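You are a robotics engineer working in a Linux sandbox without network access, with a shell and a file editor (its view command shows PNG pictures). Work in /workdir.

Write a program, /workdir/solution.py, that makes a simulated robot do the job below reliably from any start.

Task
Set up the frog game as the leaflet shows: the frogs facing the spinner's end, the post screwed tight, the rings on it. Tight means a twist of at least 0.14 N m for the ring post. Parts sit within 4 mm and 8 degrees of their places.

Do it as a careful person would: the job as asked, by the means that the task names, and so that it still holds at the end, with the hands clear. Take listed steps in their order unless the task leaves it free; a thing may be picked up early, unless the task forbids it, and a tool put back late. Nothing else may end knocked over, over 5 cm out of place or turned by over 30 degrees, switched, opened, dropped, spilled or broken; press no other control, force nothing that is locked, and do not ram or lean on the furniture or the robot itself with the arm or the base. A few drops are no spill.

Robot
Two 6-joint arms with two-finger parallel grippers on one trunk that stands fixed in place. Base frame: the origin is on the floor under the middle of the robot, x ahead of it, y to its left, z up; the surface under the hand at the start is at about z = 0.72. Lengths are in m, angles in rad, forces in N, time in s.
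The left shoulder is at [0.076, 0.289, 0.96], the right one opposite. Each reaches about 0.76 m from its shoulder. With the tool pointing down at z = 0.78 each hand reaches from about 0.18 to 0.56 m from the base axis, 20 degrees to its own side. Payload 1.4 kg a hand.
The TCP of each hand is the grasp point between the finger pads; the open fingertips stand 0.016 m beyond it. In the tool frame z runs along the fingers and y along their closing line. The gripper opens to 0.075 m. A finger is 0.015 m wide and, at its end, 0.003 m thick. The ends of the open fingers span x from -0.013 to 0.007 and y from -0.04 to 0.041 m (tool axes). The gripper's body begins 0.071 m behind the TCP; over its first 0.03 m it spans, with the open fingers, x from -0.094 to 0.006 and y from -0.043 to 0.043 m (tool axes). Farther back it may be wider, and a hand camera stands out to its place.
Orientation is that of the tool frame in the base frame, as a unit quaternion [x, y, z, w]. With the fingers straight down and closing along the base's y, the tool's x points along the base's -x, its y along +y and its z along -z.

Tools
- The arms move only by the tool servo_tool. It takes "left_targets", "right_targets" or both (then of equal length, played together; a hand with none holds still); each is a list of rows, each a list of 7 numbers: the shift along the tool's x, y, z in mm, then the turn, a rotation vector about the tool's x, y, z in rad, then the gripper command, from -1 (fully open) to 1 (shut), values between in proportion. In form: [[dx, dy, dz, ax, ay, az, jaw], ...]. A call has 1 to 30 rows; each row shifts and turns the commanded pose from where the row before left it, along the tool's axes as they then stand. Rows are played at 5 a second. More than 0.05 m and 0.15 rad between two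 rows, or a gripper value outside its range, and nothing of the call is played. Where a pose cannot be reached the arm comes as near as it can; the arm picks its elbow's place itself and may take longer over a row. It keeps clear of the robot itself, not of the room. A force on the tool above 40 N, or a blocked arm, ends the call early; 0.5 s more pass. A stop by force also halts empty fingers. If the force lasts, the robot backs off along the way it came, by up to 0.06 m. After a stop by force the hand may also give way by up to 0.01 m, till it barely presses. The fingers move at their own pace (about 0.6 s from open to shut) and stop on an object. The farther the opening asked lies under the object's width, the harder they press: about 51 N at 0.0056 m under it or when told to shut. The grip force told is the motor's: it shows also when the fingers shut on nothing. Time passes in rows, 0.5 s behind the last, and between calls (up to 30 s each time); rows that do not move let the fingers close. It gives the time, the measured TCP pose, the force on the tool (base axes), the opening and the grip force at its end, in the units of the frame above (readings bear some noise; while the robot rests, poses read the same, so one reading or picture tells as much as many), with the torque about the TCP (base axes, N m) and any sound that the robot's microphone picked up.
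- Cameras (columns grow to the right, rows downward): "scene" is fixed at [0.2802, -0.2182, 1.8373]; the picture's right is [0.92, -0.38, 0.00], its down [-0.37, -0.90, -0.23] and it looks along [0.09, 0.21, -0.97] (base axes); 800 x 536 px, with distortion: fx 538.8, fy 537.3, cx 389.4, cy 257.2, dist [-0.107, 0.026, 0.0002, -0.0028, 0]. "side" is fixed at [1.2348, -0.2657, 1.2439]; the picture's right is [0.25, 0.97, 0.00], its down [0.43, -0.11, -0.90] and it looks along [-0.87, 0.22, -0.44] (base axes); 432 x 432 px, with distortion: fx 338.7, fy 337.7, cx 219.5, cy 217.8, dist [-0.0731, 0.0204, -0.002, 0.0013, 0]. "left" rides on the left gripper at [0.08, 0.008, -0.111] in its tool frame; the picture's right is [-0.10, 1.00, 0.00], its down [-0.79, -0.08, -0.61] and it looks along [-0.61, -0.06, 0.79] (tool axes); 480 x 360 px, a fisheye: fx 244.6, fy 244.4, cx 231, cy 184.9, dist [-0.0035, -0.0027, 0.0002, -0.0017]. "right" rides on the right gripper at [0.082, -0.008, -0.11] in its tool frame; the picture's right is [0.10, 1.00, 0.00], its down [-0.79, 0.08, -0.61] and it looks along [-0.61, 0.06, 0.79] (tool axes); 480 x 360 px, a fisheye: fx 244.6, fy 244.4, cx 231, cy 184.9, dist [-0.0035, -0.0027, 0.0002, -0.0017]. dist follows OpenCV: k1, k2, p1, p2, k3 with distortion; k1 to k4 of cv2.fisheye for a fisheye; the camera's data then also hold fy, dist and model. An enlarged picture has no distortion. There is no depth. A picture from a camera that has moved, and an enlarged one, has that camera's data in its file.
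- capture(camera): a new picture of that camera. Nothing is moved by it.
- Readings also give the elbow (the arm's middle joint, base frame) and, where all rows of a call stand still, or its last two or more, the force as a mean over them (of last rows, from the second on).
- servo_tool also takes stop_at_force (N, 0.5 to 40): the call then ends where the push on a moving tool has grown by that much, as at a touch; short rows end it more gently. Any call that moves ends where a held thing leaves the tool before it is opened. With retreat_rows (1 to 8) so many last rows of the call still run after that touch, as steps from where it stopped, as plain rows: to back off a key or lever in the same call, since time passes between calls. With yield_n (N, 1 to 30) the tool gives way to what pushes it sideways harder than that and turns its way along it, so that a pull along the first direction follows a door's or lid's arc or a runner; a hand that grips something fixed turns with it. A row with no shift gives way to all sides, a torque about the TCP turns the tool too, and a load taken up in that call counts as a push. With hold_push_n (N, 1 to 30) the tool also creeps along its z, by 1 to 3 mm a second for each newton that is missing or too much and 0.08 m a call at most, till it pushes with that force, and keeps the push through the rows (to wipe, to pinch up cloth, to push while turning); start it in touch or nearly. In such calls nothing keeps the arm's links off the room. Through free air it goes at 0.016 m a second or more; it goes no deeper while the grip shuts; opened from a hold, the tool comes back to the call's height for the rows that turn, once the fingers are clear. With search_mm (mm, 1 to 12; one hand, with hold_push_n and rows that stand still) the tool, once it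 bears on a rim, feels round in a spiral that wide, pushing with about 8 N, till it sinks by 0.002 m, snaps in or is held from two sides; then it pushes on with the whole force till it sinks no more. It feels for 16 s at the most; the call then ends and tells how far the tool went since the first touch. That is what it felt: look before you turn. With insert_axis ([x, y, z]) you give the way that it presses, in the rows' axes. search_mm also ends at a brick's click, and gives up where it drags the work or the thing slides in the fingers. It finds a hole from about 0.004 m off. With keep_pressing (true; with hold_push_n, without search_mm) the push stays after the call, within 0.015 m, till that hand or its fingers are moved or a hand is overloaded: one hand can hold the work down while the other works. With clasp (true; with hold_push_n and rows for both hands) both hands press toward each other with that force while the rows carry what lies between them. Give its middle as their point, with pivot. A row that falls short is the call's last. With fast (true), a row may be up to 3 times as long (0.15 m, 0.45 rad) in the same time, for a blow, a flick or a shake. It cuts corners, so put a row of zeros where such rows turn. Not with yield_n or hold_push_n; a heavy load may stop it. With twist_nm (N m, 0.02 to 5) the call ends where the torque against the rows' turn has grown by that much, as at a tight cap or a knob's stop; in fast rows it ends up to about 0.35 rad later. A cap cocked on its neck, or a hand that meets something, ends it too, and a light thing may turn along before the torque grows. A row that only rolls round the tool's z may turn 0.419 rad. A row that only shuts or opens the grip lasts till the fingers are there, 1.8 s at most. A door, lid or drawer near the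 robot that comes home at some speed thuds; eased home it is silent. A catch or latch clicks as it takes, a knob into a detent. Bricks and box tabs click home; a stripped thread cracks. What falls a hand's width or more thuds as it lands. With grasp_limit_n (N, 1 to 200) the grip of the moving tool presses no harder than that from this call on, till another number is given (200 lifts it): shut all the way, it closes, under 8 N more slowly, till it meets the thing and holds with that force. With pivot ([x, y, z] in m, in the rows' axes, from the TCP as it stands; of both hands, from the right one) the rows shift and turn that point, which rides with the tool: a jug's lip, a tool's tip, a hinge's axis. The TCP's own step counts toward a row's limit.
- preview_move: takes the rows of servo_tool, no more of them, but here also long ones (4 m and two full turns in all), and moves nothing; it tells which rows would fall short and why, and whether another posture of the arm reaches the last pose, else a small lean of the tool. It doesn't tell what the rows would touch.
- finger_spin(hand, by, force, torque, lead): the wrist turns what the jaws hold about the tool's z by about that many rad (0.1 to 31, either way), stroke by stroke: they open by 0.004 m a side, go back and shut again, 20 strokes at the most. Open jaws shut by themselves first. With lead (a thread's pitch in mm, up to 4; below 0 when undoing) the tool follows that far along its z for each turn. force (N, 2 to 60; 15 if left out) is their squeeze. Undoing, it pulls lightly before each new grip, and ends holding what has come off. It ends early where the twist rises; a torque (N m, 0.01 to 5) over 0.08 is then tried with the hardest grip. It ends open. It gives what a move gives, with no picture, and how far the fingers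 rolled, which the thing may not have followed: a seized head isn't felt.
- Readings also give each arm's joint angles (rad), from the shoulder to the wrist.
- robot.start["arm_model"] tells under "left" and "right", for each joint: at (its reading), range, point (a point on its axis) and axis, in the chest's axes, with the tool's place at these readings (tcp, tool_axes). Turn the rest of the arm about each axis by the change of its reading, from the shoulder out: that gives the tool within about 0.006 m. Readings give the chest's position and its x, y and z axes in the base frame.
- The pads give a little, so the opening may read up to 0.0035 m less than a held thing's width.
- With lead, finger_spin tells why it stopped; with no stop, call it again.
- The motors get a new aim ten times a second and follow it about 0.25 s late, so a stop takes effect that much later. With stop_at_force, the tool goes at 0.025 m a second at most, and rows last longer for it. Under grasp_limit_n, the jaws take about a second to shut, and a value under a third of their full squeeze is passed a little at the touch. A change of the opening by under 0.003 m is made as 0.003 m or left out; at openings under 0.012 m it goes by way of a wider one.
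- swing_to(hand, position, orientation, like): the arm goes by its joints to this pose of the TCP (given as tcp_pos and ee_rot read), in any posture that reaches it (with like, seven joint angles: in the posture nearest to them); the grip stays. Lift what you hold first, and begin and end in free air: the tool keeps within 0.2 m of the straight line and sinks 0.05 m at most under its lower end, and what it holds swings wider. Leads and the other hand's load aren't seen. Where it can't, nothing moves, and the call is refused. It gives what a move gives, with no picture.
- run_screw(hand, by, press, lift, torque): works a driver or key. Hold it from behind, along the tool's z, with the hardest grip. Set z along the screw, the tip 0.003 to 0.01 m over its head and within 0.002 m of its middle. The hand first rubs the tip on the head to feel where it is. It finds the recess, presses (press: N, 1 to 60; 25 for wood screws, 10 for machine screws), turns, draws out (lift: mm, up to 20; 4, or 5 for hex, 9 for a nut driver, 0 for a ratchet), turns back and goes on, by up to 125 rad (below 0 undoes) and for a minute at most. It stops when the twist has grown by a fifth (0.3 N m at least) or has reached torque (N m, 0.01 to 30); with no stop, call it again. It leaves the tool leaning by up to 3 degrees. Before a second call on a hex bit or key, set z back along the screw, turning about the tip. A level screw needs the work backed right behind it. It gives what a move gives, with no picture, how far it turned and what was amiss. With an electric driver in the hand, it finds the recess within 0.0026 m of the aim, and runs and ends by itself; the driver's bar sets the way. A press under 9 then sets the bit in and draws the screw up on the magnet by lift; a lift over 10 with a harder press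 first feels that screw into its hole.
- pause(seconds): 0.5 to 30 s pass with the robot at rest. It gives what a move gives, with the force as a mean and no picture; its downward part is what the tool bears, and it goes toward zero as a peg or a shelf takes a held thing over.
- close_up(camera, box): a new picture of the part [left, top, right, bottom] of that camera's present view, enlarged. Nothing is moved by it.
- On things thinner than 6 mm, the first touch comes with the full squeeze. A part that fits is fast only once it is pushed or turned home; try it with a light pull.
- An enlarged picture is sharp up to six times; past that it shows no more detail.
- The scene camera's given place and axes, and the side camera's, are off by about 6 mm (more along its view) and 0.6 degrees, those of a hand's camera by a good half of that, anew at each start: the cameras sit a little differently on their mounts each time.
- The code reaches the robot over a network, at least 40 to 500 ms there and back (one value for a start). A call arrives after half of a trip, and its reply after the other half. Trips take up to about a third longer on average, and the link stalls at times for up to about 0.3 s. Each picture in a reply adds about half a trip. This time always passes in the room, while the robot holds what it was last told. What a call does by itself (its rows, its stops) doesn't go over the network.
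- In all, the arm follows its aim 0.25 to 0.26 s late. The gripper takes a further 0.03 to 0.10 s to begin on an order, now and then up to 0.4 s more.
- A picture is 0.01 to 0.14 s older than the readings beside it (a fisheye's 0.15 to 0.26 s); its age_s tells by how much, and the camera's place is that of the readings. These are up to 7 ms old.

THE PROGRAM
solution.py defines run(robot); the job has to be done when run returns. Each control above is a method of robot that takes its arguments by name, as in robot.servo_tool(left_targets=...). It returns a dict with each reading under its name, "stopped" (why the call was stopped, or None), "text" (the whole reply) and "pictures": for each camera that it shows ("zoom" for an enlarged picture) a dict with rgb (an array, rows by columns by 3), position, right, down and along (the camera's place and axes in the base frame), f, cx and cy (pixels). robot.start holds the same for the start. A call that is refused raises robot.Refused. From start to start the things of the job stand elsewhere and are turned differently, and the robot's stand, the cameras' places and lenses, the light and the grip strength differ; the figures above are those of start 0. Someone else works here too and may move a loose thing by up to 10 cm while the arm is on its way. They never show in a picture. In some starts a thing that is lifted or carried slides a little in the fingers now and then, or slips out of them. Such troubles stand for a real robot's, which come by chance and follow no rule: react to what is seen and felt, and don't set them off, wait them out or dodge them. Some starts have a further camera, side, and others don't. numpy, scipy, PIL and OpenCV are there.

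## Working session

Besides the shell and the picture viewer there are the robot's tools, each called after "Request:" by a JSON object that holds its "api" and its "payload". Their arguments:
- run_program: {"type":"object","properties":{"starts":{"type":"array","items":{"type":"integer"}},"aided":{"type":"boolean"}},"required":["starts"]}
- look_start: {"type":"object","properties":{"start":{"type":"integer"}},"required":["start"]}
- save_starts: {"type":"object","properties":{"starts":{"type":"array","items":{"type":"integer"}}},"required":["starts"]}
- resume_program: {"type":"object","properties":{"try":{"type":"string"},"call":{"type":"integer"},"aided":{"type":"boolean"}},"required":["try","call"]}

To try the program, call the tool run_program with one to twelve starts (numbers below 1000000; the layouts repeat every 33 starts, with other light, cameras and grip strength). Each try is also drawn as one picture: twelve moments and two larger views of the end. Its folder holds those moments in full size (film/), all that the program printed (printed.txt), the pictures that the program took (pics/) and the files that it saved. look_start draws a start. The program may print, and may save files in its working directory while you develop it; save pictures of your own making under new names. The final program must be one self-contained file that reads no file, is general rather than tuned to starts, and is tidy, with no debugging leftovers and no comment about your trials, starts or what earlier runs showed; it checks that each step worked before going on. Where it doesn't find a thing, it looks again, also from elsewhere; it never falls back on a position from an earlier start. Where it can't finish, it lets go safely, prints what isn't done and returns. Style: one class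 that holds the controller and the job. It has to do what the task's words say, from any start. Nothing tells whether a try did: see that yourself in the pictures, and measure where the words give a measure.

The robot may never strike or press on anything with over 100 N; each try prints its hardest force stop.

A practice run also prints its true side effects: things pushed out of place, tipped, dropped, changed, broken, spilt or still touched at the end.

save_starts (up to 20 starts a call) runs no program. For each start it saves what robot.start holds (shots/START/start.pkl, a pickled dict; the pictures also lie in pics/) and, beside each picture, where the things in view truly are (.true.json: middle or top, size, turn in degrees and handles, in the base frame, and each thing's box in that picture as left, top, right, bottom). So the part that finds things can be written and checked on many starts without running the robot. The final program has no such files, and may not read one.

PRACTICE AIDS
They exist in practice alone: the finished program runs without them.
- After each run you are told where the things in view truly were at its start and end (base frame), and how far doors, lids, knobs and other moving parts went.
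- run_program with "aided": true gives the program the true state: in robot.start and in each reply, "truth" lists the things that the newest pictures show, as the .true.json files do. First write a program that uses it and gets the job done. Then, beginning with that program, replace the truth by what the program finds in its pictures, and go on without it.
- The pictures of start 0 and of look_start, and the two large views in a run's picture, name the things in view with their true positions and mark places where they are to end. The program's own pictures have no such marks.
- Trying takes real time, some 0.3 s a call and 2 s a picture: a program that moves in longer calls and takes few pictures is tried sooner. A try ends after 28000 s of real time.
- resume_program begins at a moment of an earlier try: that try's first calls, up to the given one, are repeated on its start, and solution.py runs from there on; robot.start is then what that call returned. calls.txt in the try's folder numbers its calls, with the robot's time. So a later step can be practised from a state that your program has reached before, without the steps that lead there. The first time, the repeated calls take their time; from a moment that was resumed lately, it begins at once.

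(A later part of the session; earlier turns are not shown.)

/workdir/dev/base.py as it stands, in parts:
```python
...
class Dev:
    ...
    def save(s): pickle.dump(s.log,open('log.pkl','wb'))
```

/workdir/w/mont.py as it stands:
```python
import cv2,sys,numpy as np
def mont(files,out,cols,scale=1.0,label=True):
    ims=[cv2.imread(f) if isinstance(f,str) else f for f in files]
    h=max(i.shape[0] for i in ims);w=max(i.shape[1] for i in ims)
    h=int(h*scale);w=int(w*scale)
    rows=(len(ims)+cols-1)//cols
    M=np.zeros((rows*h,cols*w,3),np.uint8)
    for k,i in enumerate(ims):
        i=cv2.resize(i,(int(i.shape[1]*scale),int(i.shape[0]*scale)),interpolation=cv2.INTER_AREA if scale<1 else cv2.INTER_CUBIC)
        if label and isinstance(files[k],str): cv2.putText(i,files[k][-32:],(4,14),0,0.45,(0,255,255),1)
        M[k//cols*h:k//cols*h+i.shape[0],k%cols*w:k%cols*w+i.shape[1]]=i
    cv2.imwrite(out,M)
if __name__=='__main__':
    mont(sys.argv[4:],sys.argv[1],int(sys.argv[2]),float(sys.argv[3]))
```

View /workdir/runs/070_start71/film.png

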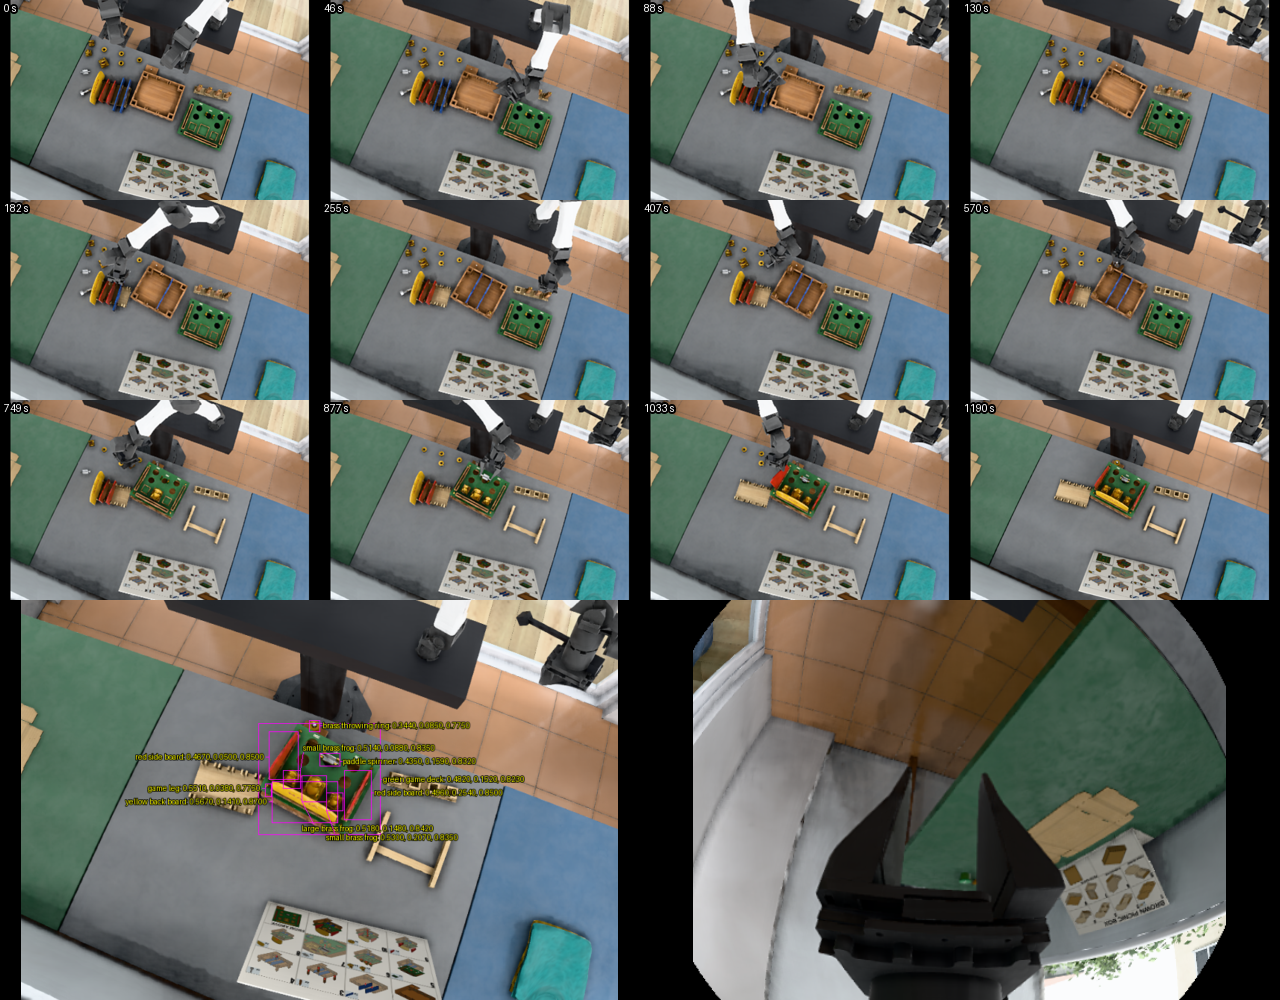

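```bash
cd /workdir; python3 - <<'E'
from PIL import Image,ImageDraw
import glob
ims=[]
for s in range(71,81):
    f=sorted(glob.glob(f'runs/070_start{s}/film/*.png'))[-1]
    im=Image.open(f).convert('RGB');print(s,im.size,sorted(glob.glob(f'runs/070_start{s}/pics/*.png'))[-2:])
    ImageDraw.Draw(im).text((5,5),str(s),fill='red');ims.append(im)
for k in (0,1):
    w,h=ims[0].size
    part=ims[5*k:5*k+5]
    M=Image.new('RGB',(2*800,3*536))
    for i,im in enumerate(part):
        im=im.copy();im.thumbnail((800,536));M.paste(im,((i%2)*800,(i//2)*536))
    M.save(f'w/end70_{k}.png')
E
```

```text
71 (640, 400) ['runs/070_start71/pics/654_zoom.png', 'runs/070_start71/pics/662_zoom.png']
72 (640, 400) ['runs/070_start72/pics/606_zoom.png', 'runs/070_start72/pics/616_zoom.png']
73 (640, 400) ['runs/070_start73/pics/696_zoom.png', 'runs/070_start73/pics/706_zoom.png']
74 (640, 400) ['runs/070_start74/pics/645_zoom.png', 'runs/070_start74/pics/652_zoom.png']
75 (640, 400) ['runs/070_start75/pics/630_zoom.png', 'runs/070_start75/pics/638_zoom.png']
76 (640, 400) ['runs/070_start76/pics/605_zoom.png', 'runs/070_start76/pics/612_zoom.png']
77 (640, 400) ['runs/070_start77/pics/602_zoom.png', 'runs/070_start77/pics/609_zoom.png']
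78 (640, 400) ['runs/070_start78/pics/604_zoom.png', 'runs/070_start78/pics/614_zoom.png']
79 (640, 400) ['runs/070_start79/pics/614_zoom.png', 'runs/070_start79/pics/626_zoom.png']
80 (640, 400) ['runs/070_start80/pics/661_zoom.png', 'runs/070_start80/pics/669_zoom.png']
```

View /workdir/w/end70_0.png

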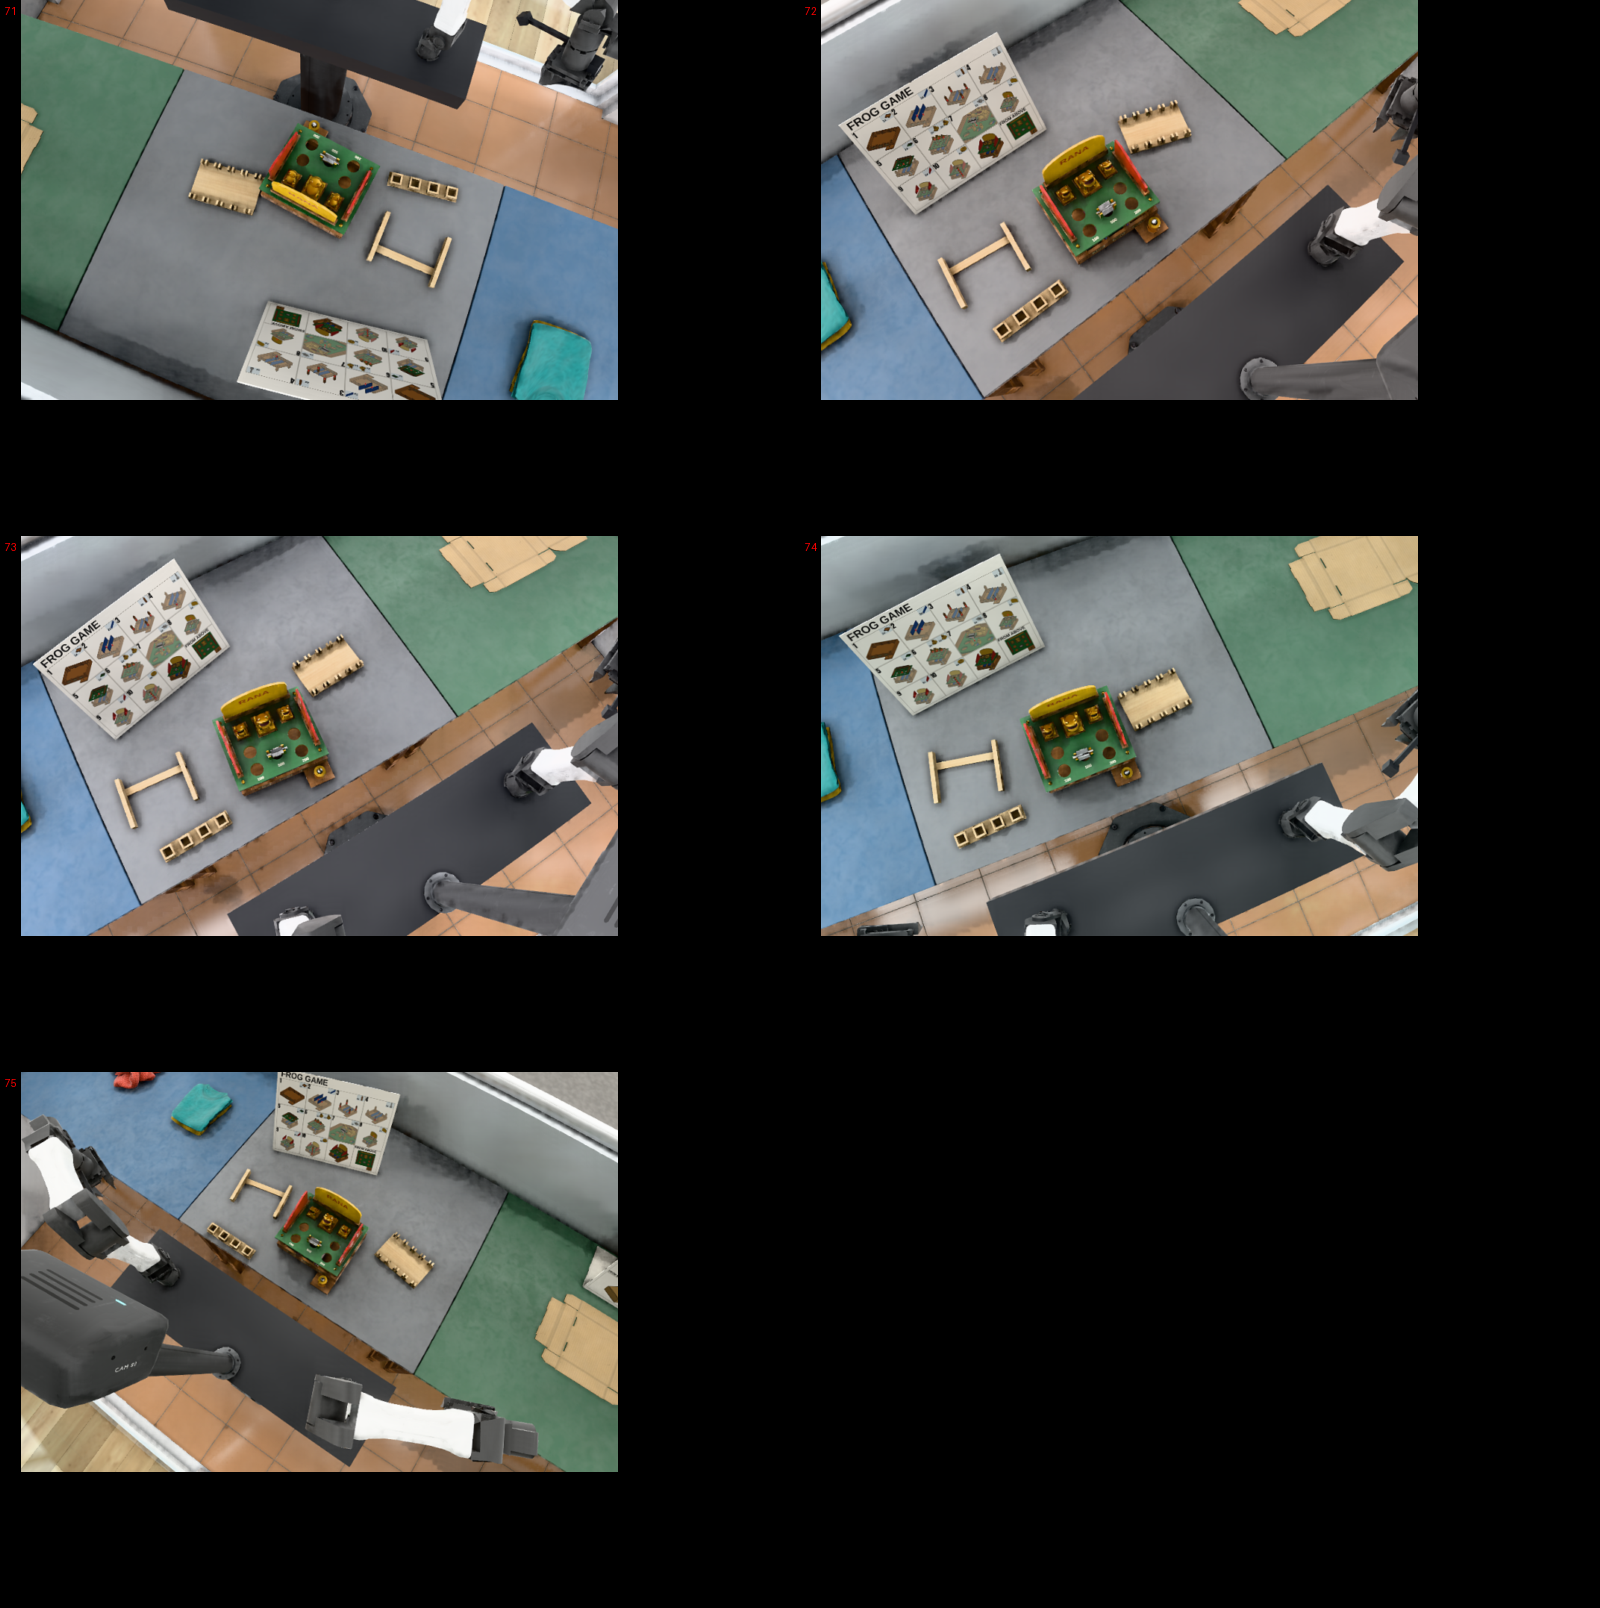

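View /workdir/w/end70_1.png

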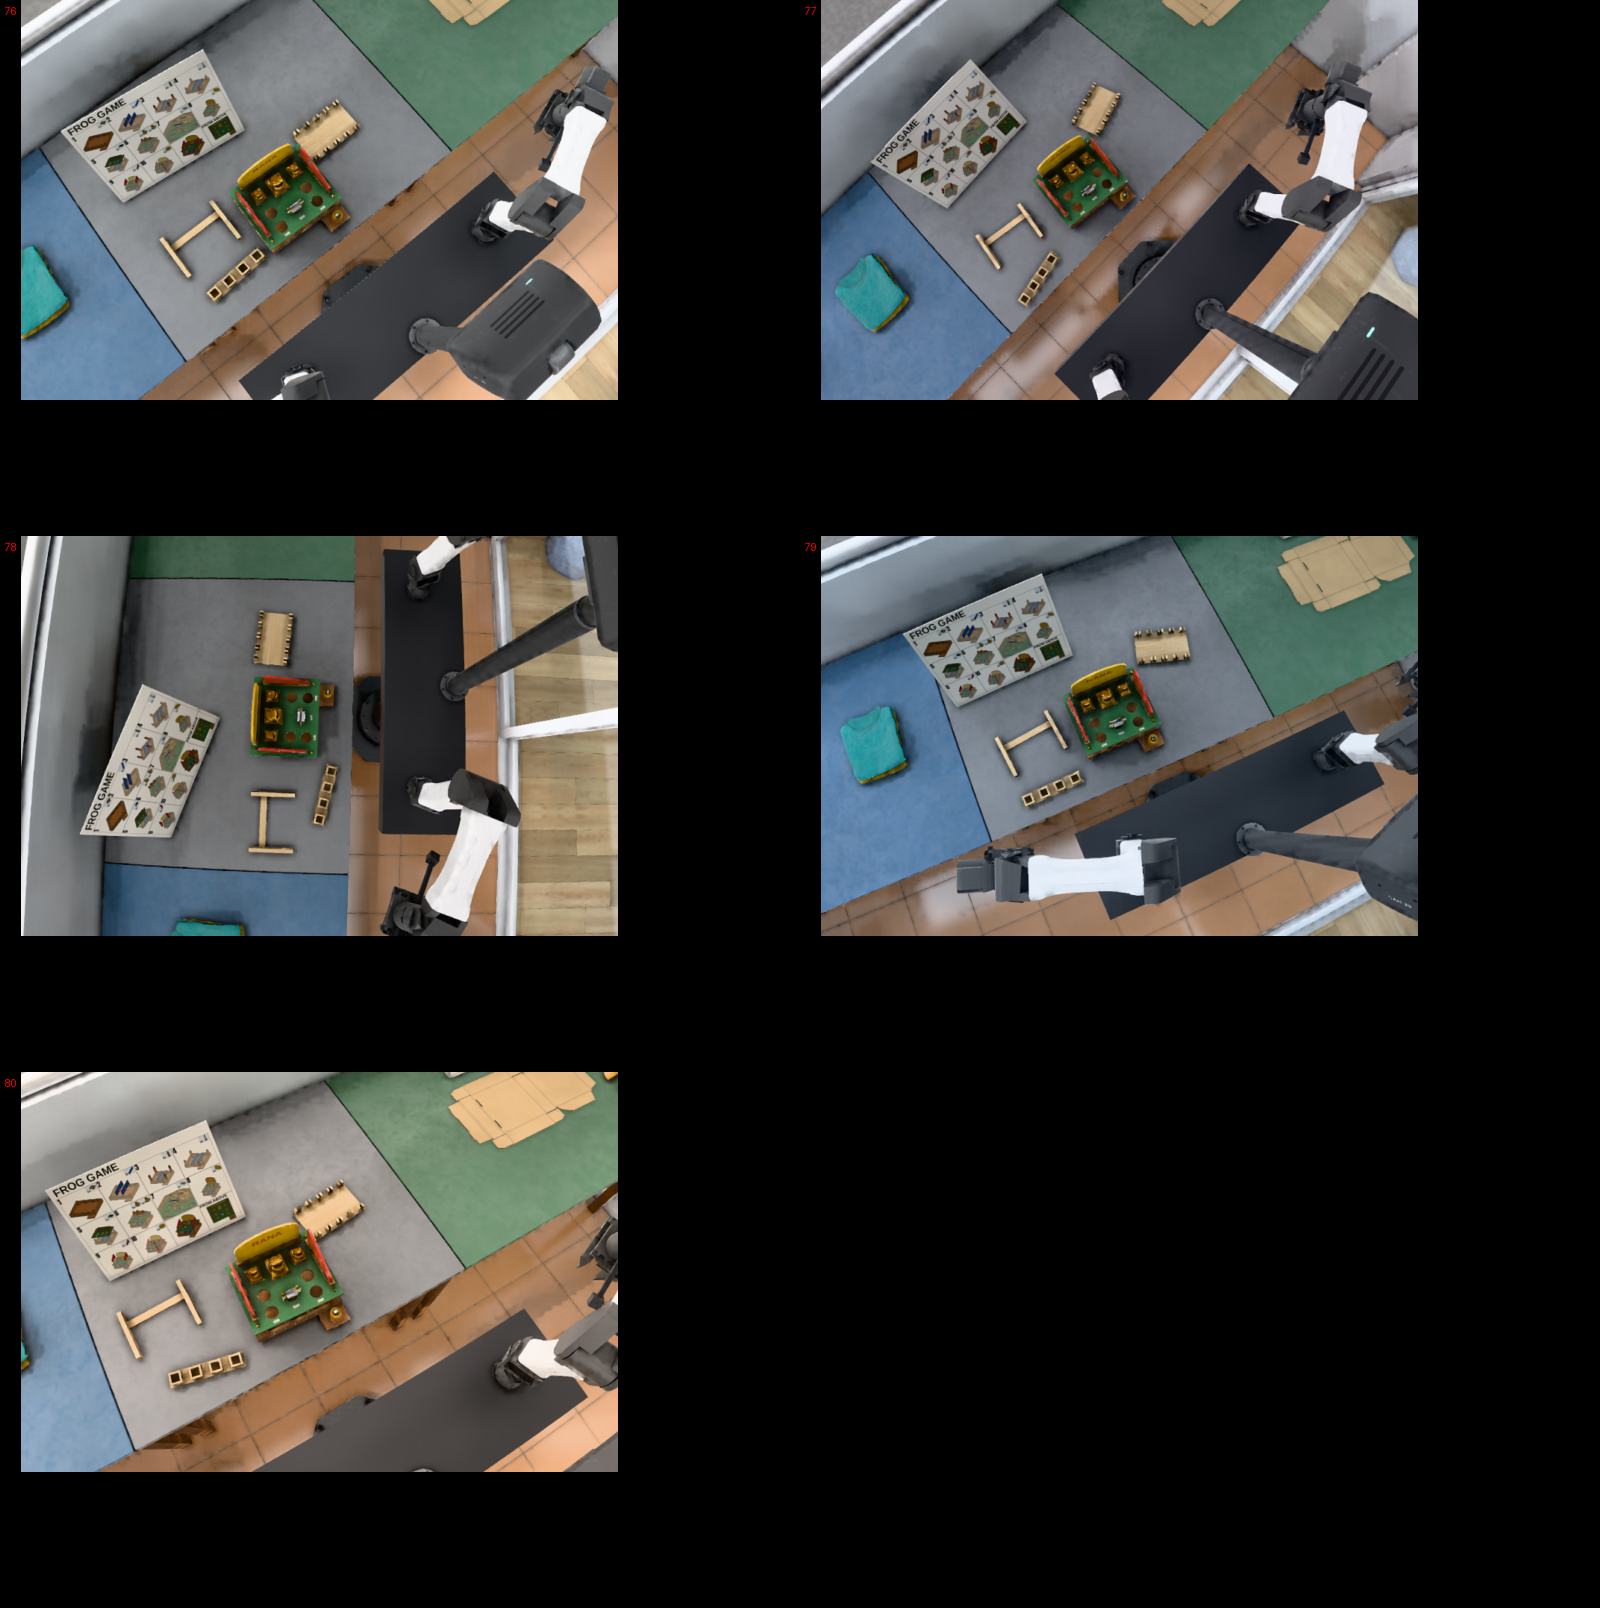

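```bash
cd /workdir; python3 w/mont.py w/rings70.png 4 0.8 $(for s in 74 76 77 78; do ls runs/070_start$s/pics/*.png | tail -2; done); cut -d' ' -f4- runs/070_start7[1-9]/calls.txt runs/070_start80/calls.txt | cut -c1-80 | sort | uniq -c | sort -rn | head
```

```text
   4821 servo_tool
   1025 close_up
      9 pause
      4 swing_to
```

View /workdir/w/rings70.png

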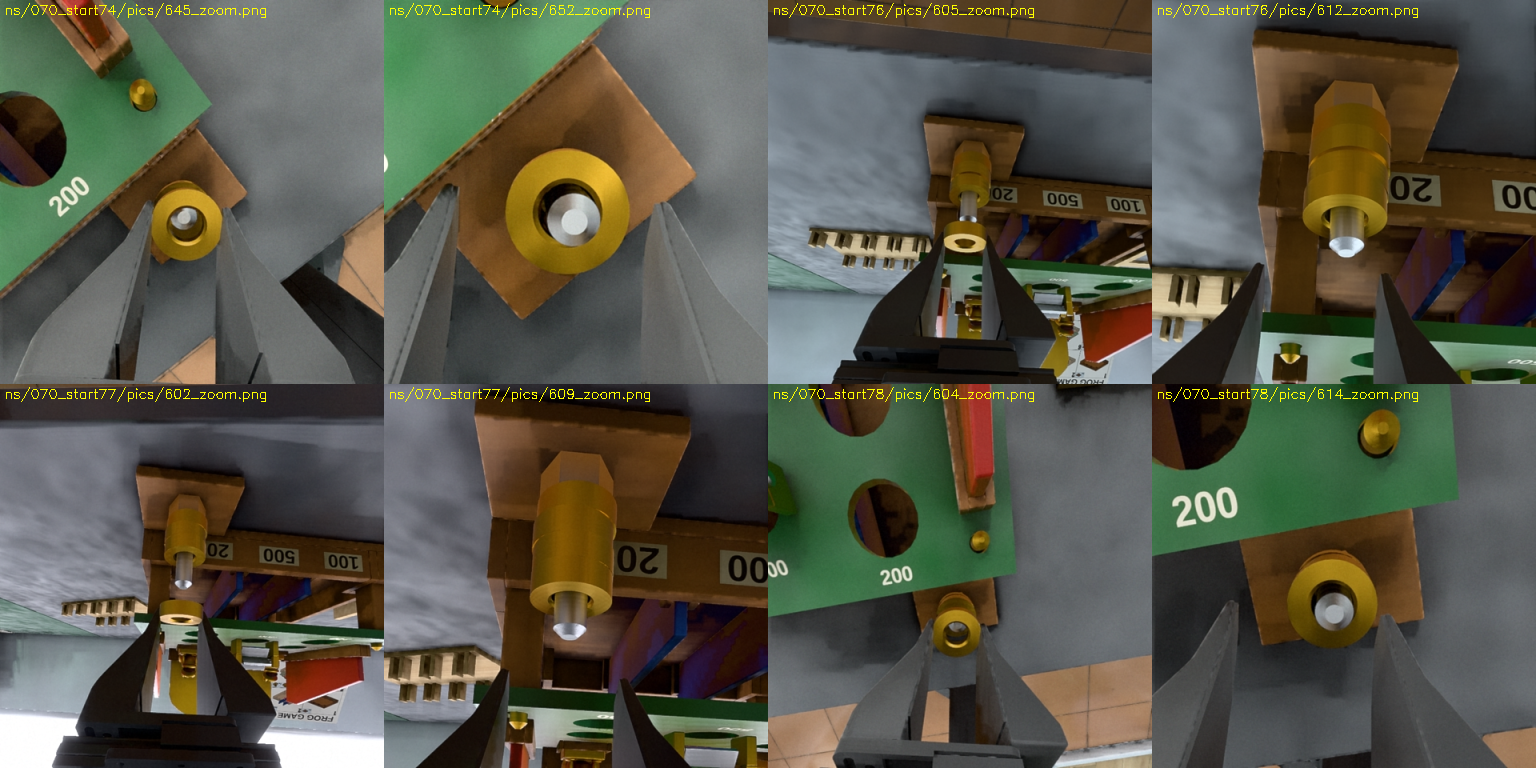

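Request:
{"api": "run_program", "payload": {"starts": [94,102]}}

```text
start 94: the program ran to its end; ended at 1362 s after 655 calls; force stops 0; side effects: none; picture: runs/071_start94/film.png
truly, at the start (base frame, m): green game deck middle [0.545, 0.319, 0.76], turned -93.0 degrees; blue lane divider middle [0.54, -0.192, 0.748], turned -4.0 degrees; red side board middle [0.535, -0.268, 0.763], turned -4.0 degrees; blue lane divider middle [0.537, -0.23, 0.748], turned -4.0 degrees; red side board middle [0.532, -0.306, 0.763], turned -4.0 degrees; yellow back board middle [0.529, -0.344, 0.783], turned -4.0 degrees; game leg middle [0.39, 0.335, 0.77], turned -95.0 degrees; game leg middle [0.385, 0.284, 0.77], turned -95.0 degrees; game leg middle [0.38, 0.232, 0.77], turned -95.0 degrees; game leg middle [0.376, 0.18, 0.77], turned -95.0 degrees; large brass frog middle [0.353, -0.203, 0.749], turned 90.0 degrees; small brass frog middle [0.395, -0.371, 0.742], turned -12.0 degrees; small brass frog middle [0.315, -0.117, 0.742], turned 87.0 degrees; paddle spinner middle [0.765, -0.353, 0.73], turned 137.0 degrees; brass throwing ring middle [0.36, -0.279, 0.724], turned 168.0 degrees; brass throwing ring middle [0.545, -0.411, 0.724], turned 95.0 degrees
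truly, at the end (base frame, m): green game deck middle [0.496, 0.011, 0.823], turned -96.0 degrees; blue lane divider middle [0.492, -0.02, 0.752], turned -6.0 degrees; red side board middle [0.485, -0.091, 0.85], turned -6.0 degrees; blue lane divider middle [0.498, 0.043, 0.752], turned -6.0 degrees; red side board middle [0.506, 0.114, 0.85], turned -6.0 degrees; yellow back board middle [0.58, 0.003, 0.87], turned 84.0 degrees; game leg middle [0.402, -0.083, 0.775], turned -96.0 degrees; game leg middle [0.423, 0.122, 0.775], turned 84.0 degrees; game leg middle [0.568, -0.1, 0.775], turned 174.0 degrees; game leg middle [0.588, 0.105, 0.775], turned -96.0 degrees; large brass frog middle [0.531, 0.007, 0.842], turned -96.0 degrees; small brass frog middle [0.541, 0.067, 0.835], turned -96.0 degrees; small brass frog middle [0.529, -0.053, 0.835], turned -96.0 degrees; paddle spinner middle [0.447, 0.015, 0.832], turned 84.0 degrees; brass throwing ring middle [0.36, -0.06, 0.748], turned 34.0 degrees; brass throwing ring middle [0.359, -0.059, 0.766], turned 3.0 degrees

start 102: the program ran to its end; ended at 782 s after 405 calls; force stops 0; side effects: none; picture: runs/071_start102/film.png
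truly, at the start (base frame, m): green game deck middle [0.452, 0.384, 0.76], turned -99.0 degrees; blue lane divider middle [0.487, -0.08, 0.748], turned 4.0 degrees; red side board middle [0.492, -0.155, 0.763], turned 4.0 degrees; blue lane divider middle [0.489, -0.117, 0.748], turned 4.0 degrees; red side board middle [0.495, -0.193, 0.763], turned 4.0 degrees; yellow back board middle [0.498, -0.231, 0.783], turned 4.0 degrees; game leg middle [0.266, 0.443, 0.77], turned -98.0 degrees; game leg middle [0.259, 0.392, 0.77], turned -98.0 degrees; game leg middle [0.252, 0.34, 0.77], turned -98.0 degrees; game leg middle [0.244, 0.289, 0.77], turned -98.0 degrees; large brass frog middle [0.477, -0.378, 0.749], turned -111.0 degrees; small brass frog middle [0.216, -0.114, 0.742], turned 173.0 degrees; small brass frog middle [0.306, -0.124, 0.742], turned 2.0 degrees; paddle spinner middle [0.373, -0.371, 0.73], turned -75.0 degrees; brass throwing ring middle [0.207, 0.018, 0.724], turned -178.0 degrees; brass throwing ring middle [0.43, -0.289, 0.724], turned 41.0 degrees
truly, at the end (base frame, m): green game deck middle [0.405, 0.101, 0.823], turned -90.0 degrees; blue lane divider middle [0.404, 0.068, 0.752], turned -1.0 degrees; red side board middle [0.493, -0.156, 0.763], turned 4.0 degrees; blue lane divider middle [0.404, 0.132, 0.752], turned 0.0 degrees; red side board middle [0.495, -0.194, 0.763], turned 4.0 degrees; yellow back board middle [0.498, -0.232, 0.783], turned 4.0 degrees; game leg middle [0.486, -0.004, 0.775], turned 180.0 degrees; game leg middle [0.32, -0.003, 0.775], turned -90.0 degrees; game leg middle [0.488, 0.202, 0.775], turned -1.0 degrees; game leg middle [0.322, 0.203, 0.775], turned 179.0 degrees; large brass frog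 middle [0.441, 0.1, 0.842], turned -91.0 degrees; small brass frog middle [0.216, -0.114, 0.742], turned 173.0 degrees; small brass frog middle [0.275, -0.093, 0.734], turned -173.0 degrees; paddle spinner middle [0.373, -0.371, 0.73], turned -75.0 degrees; brass throwing ring middle [0.207, 0.018, 0.724], turned -178.0 degrees; brass throwing ring middle [0.43, -0.289, 0.724], turned 41.0 degrees
Stopped, as the right hand has met something. Not done: small frog, small frog, spinner, back board, side board, side board, ring, ring, ring, ring
```

```bash
cd /workdir; cmp solution.py old/final_070.py && echo same; cat runs/071_start94/printed.txt; tail -22 runs/071_start102/calls.txt; python3 w/mont.py w/f102.png 4 0.8 $(ls runs/071_start102/pics/*.png | tail -7) $(ls runs/071_start94/pics/*.png | tail -1)
```

```text
same
384 743.5 s close_up
385 745.3 s servo_tool
386 746.9 s servo_tool
387 747.8 s servo_tool
388 748.8 s servo_tool
389 749.8 s servo_tool
390 752.2 s servo_tool
391 757.1 s servo_tool
392 757.1 s close_up
393 758.8 s servo_tool
394 759.7 s swing_to
395 761.2 s pause
396 766.5 s servo_tool
397 767.9 s servo_tool
398 769.0 s servo_tool
399 770.2 s servo_tool
400 771.4 s servo_tool
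401 772.5 s servo_tool
402 773.7 s servo_tool
403 774.9 s servo_tool
404 776.5 s servo_tool
405 782.2 s servo_tool
```

View /workdir/w/f102.png

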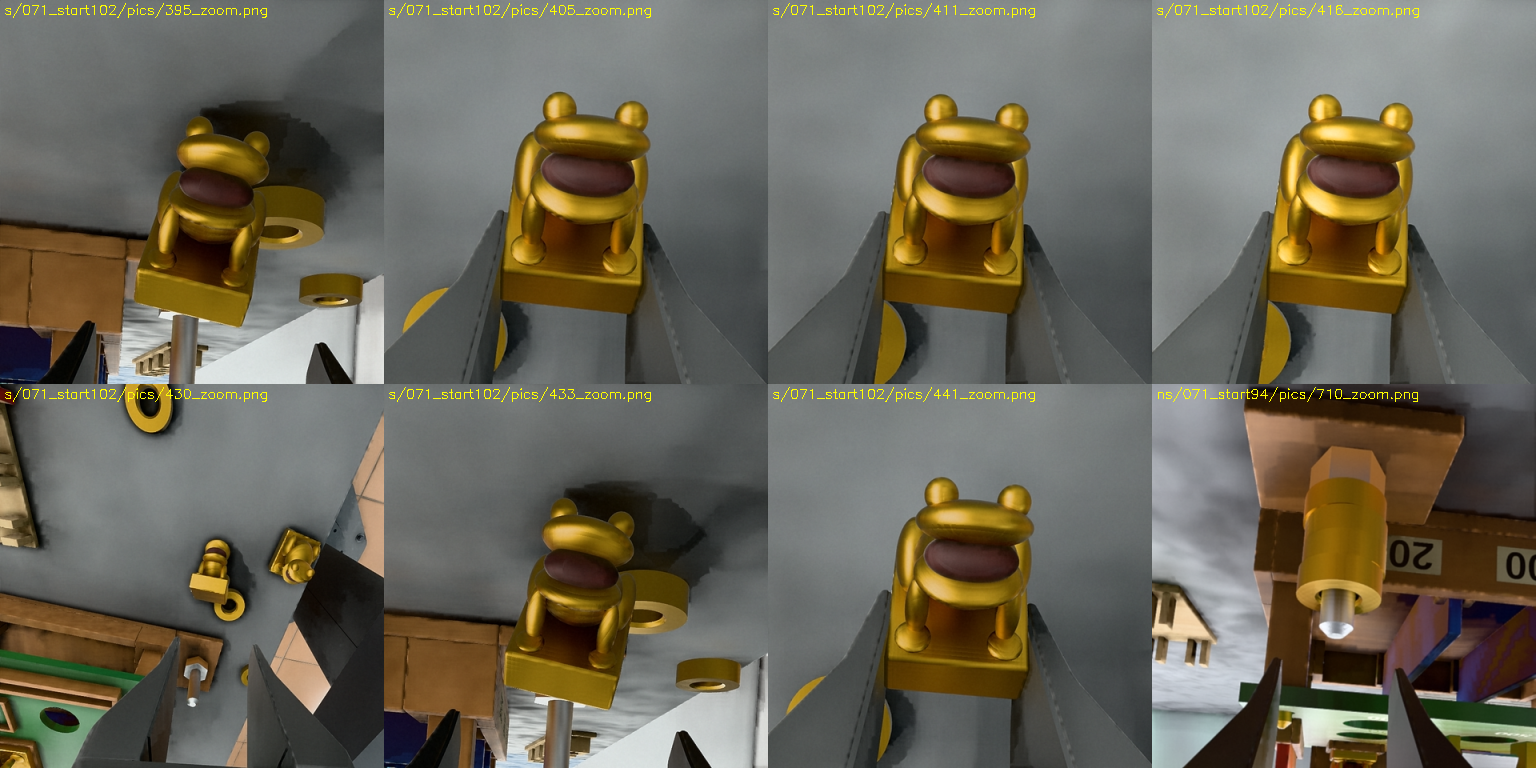

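View /workdir/runs/071_start102/film.png

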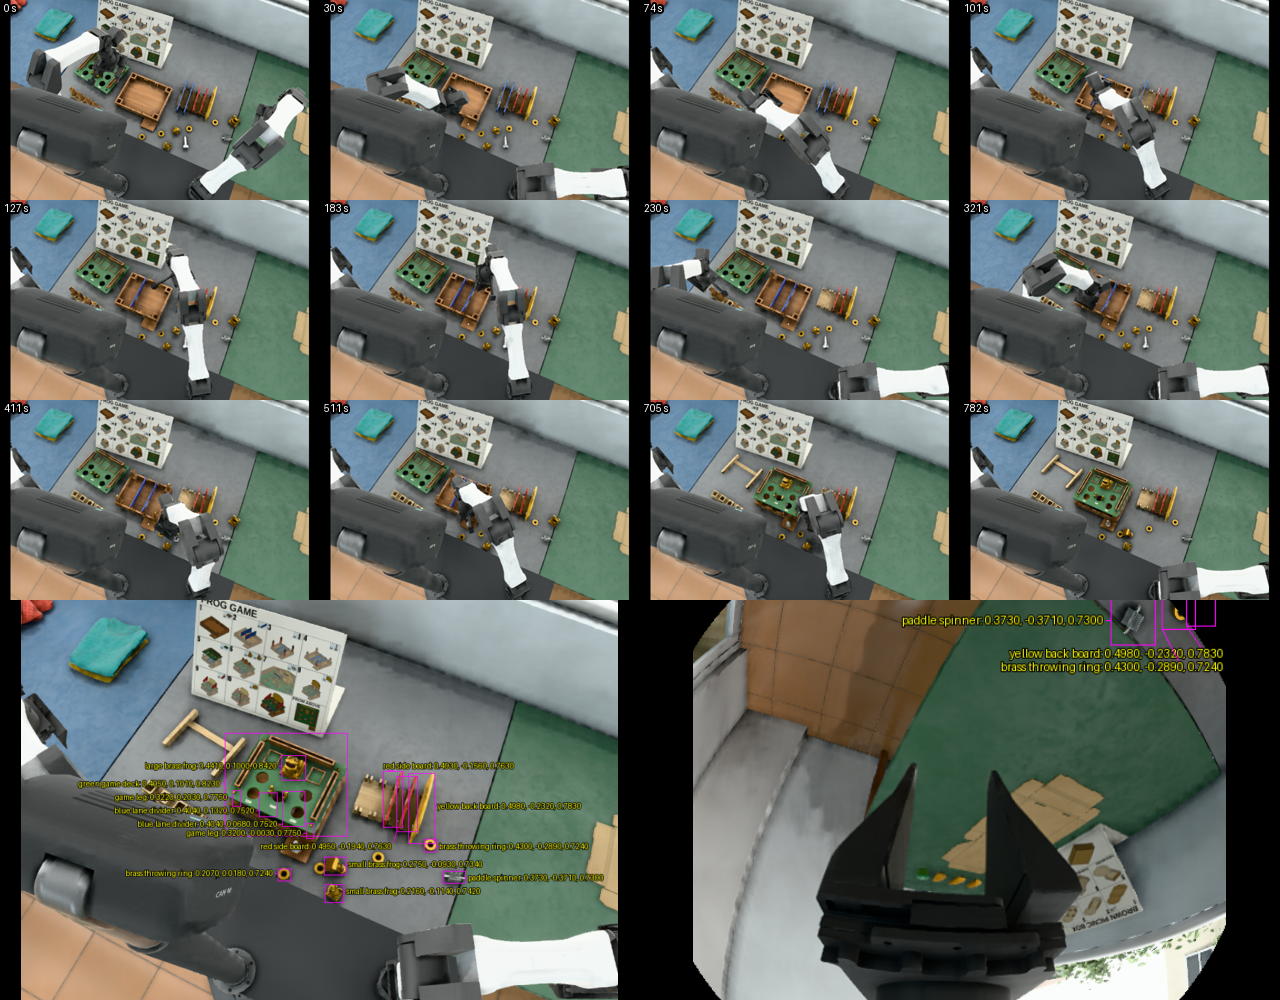

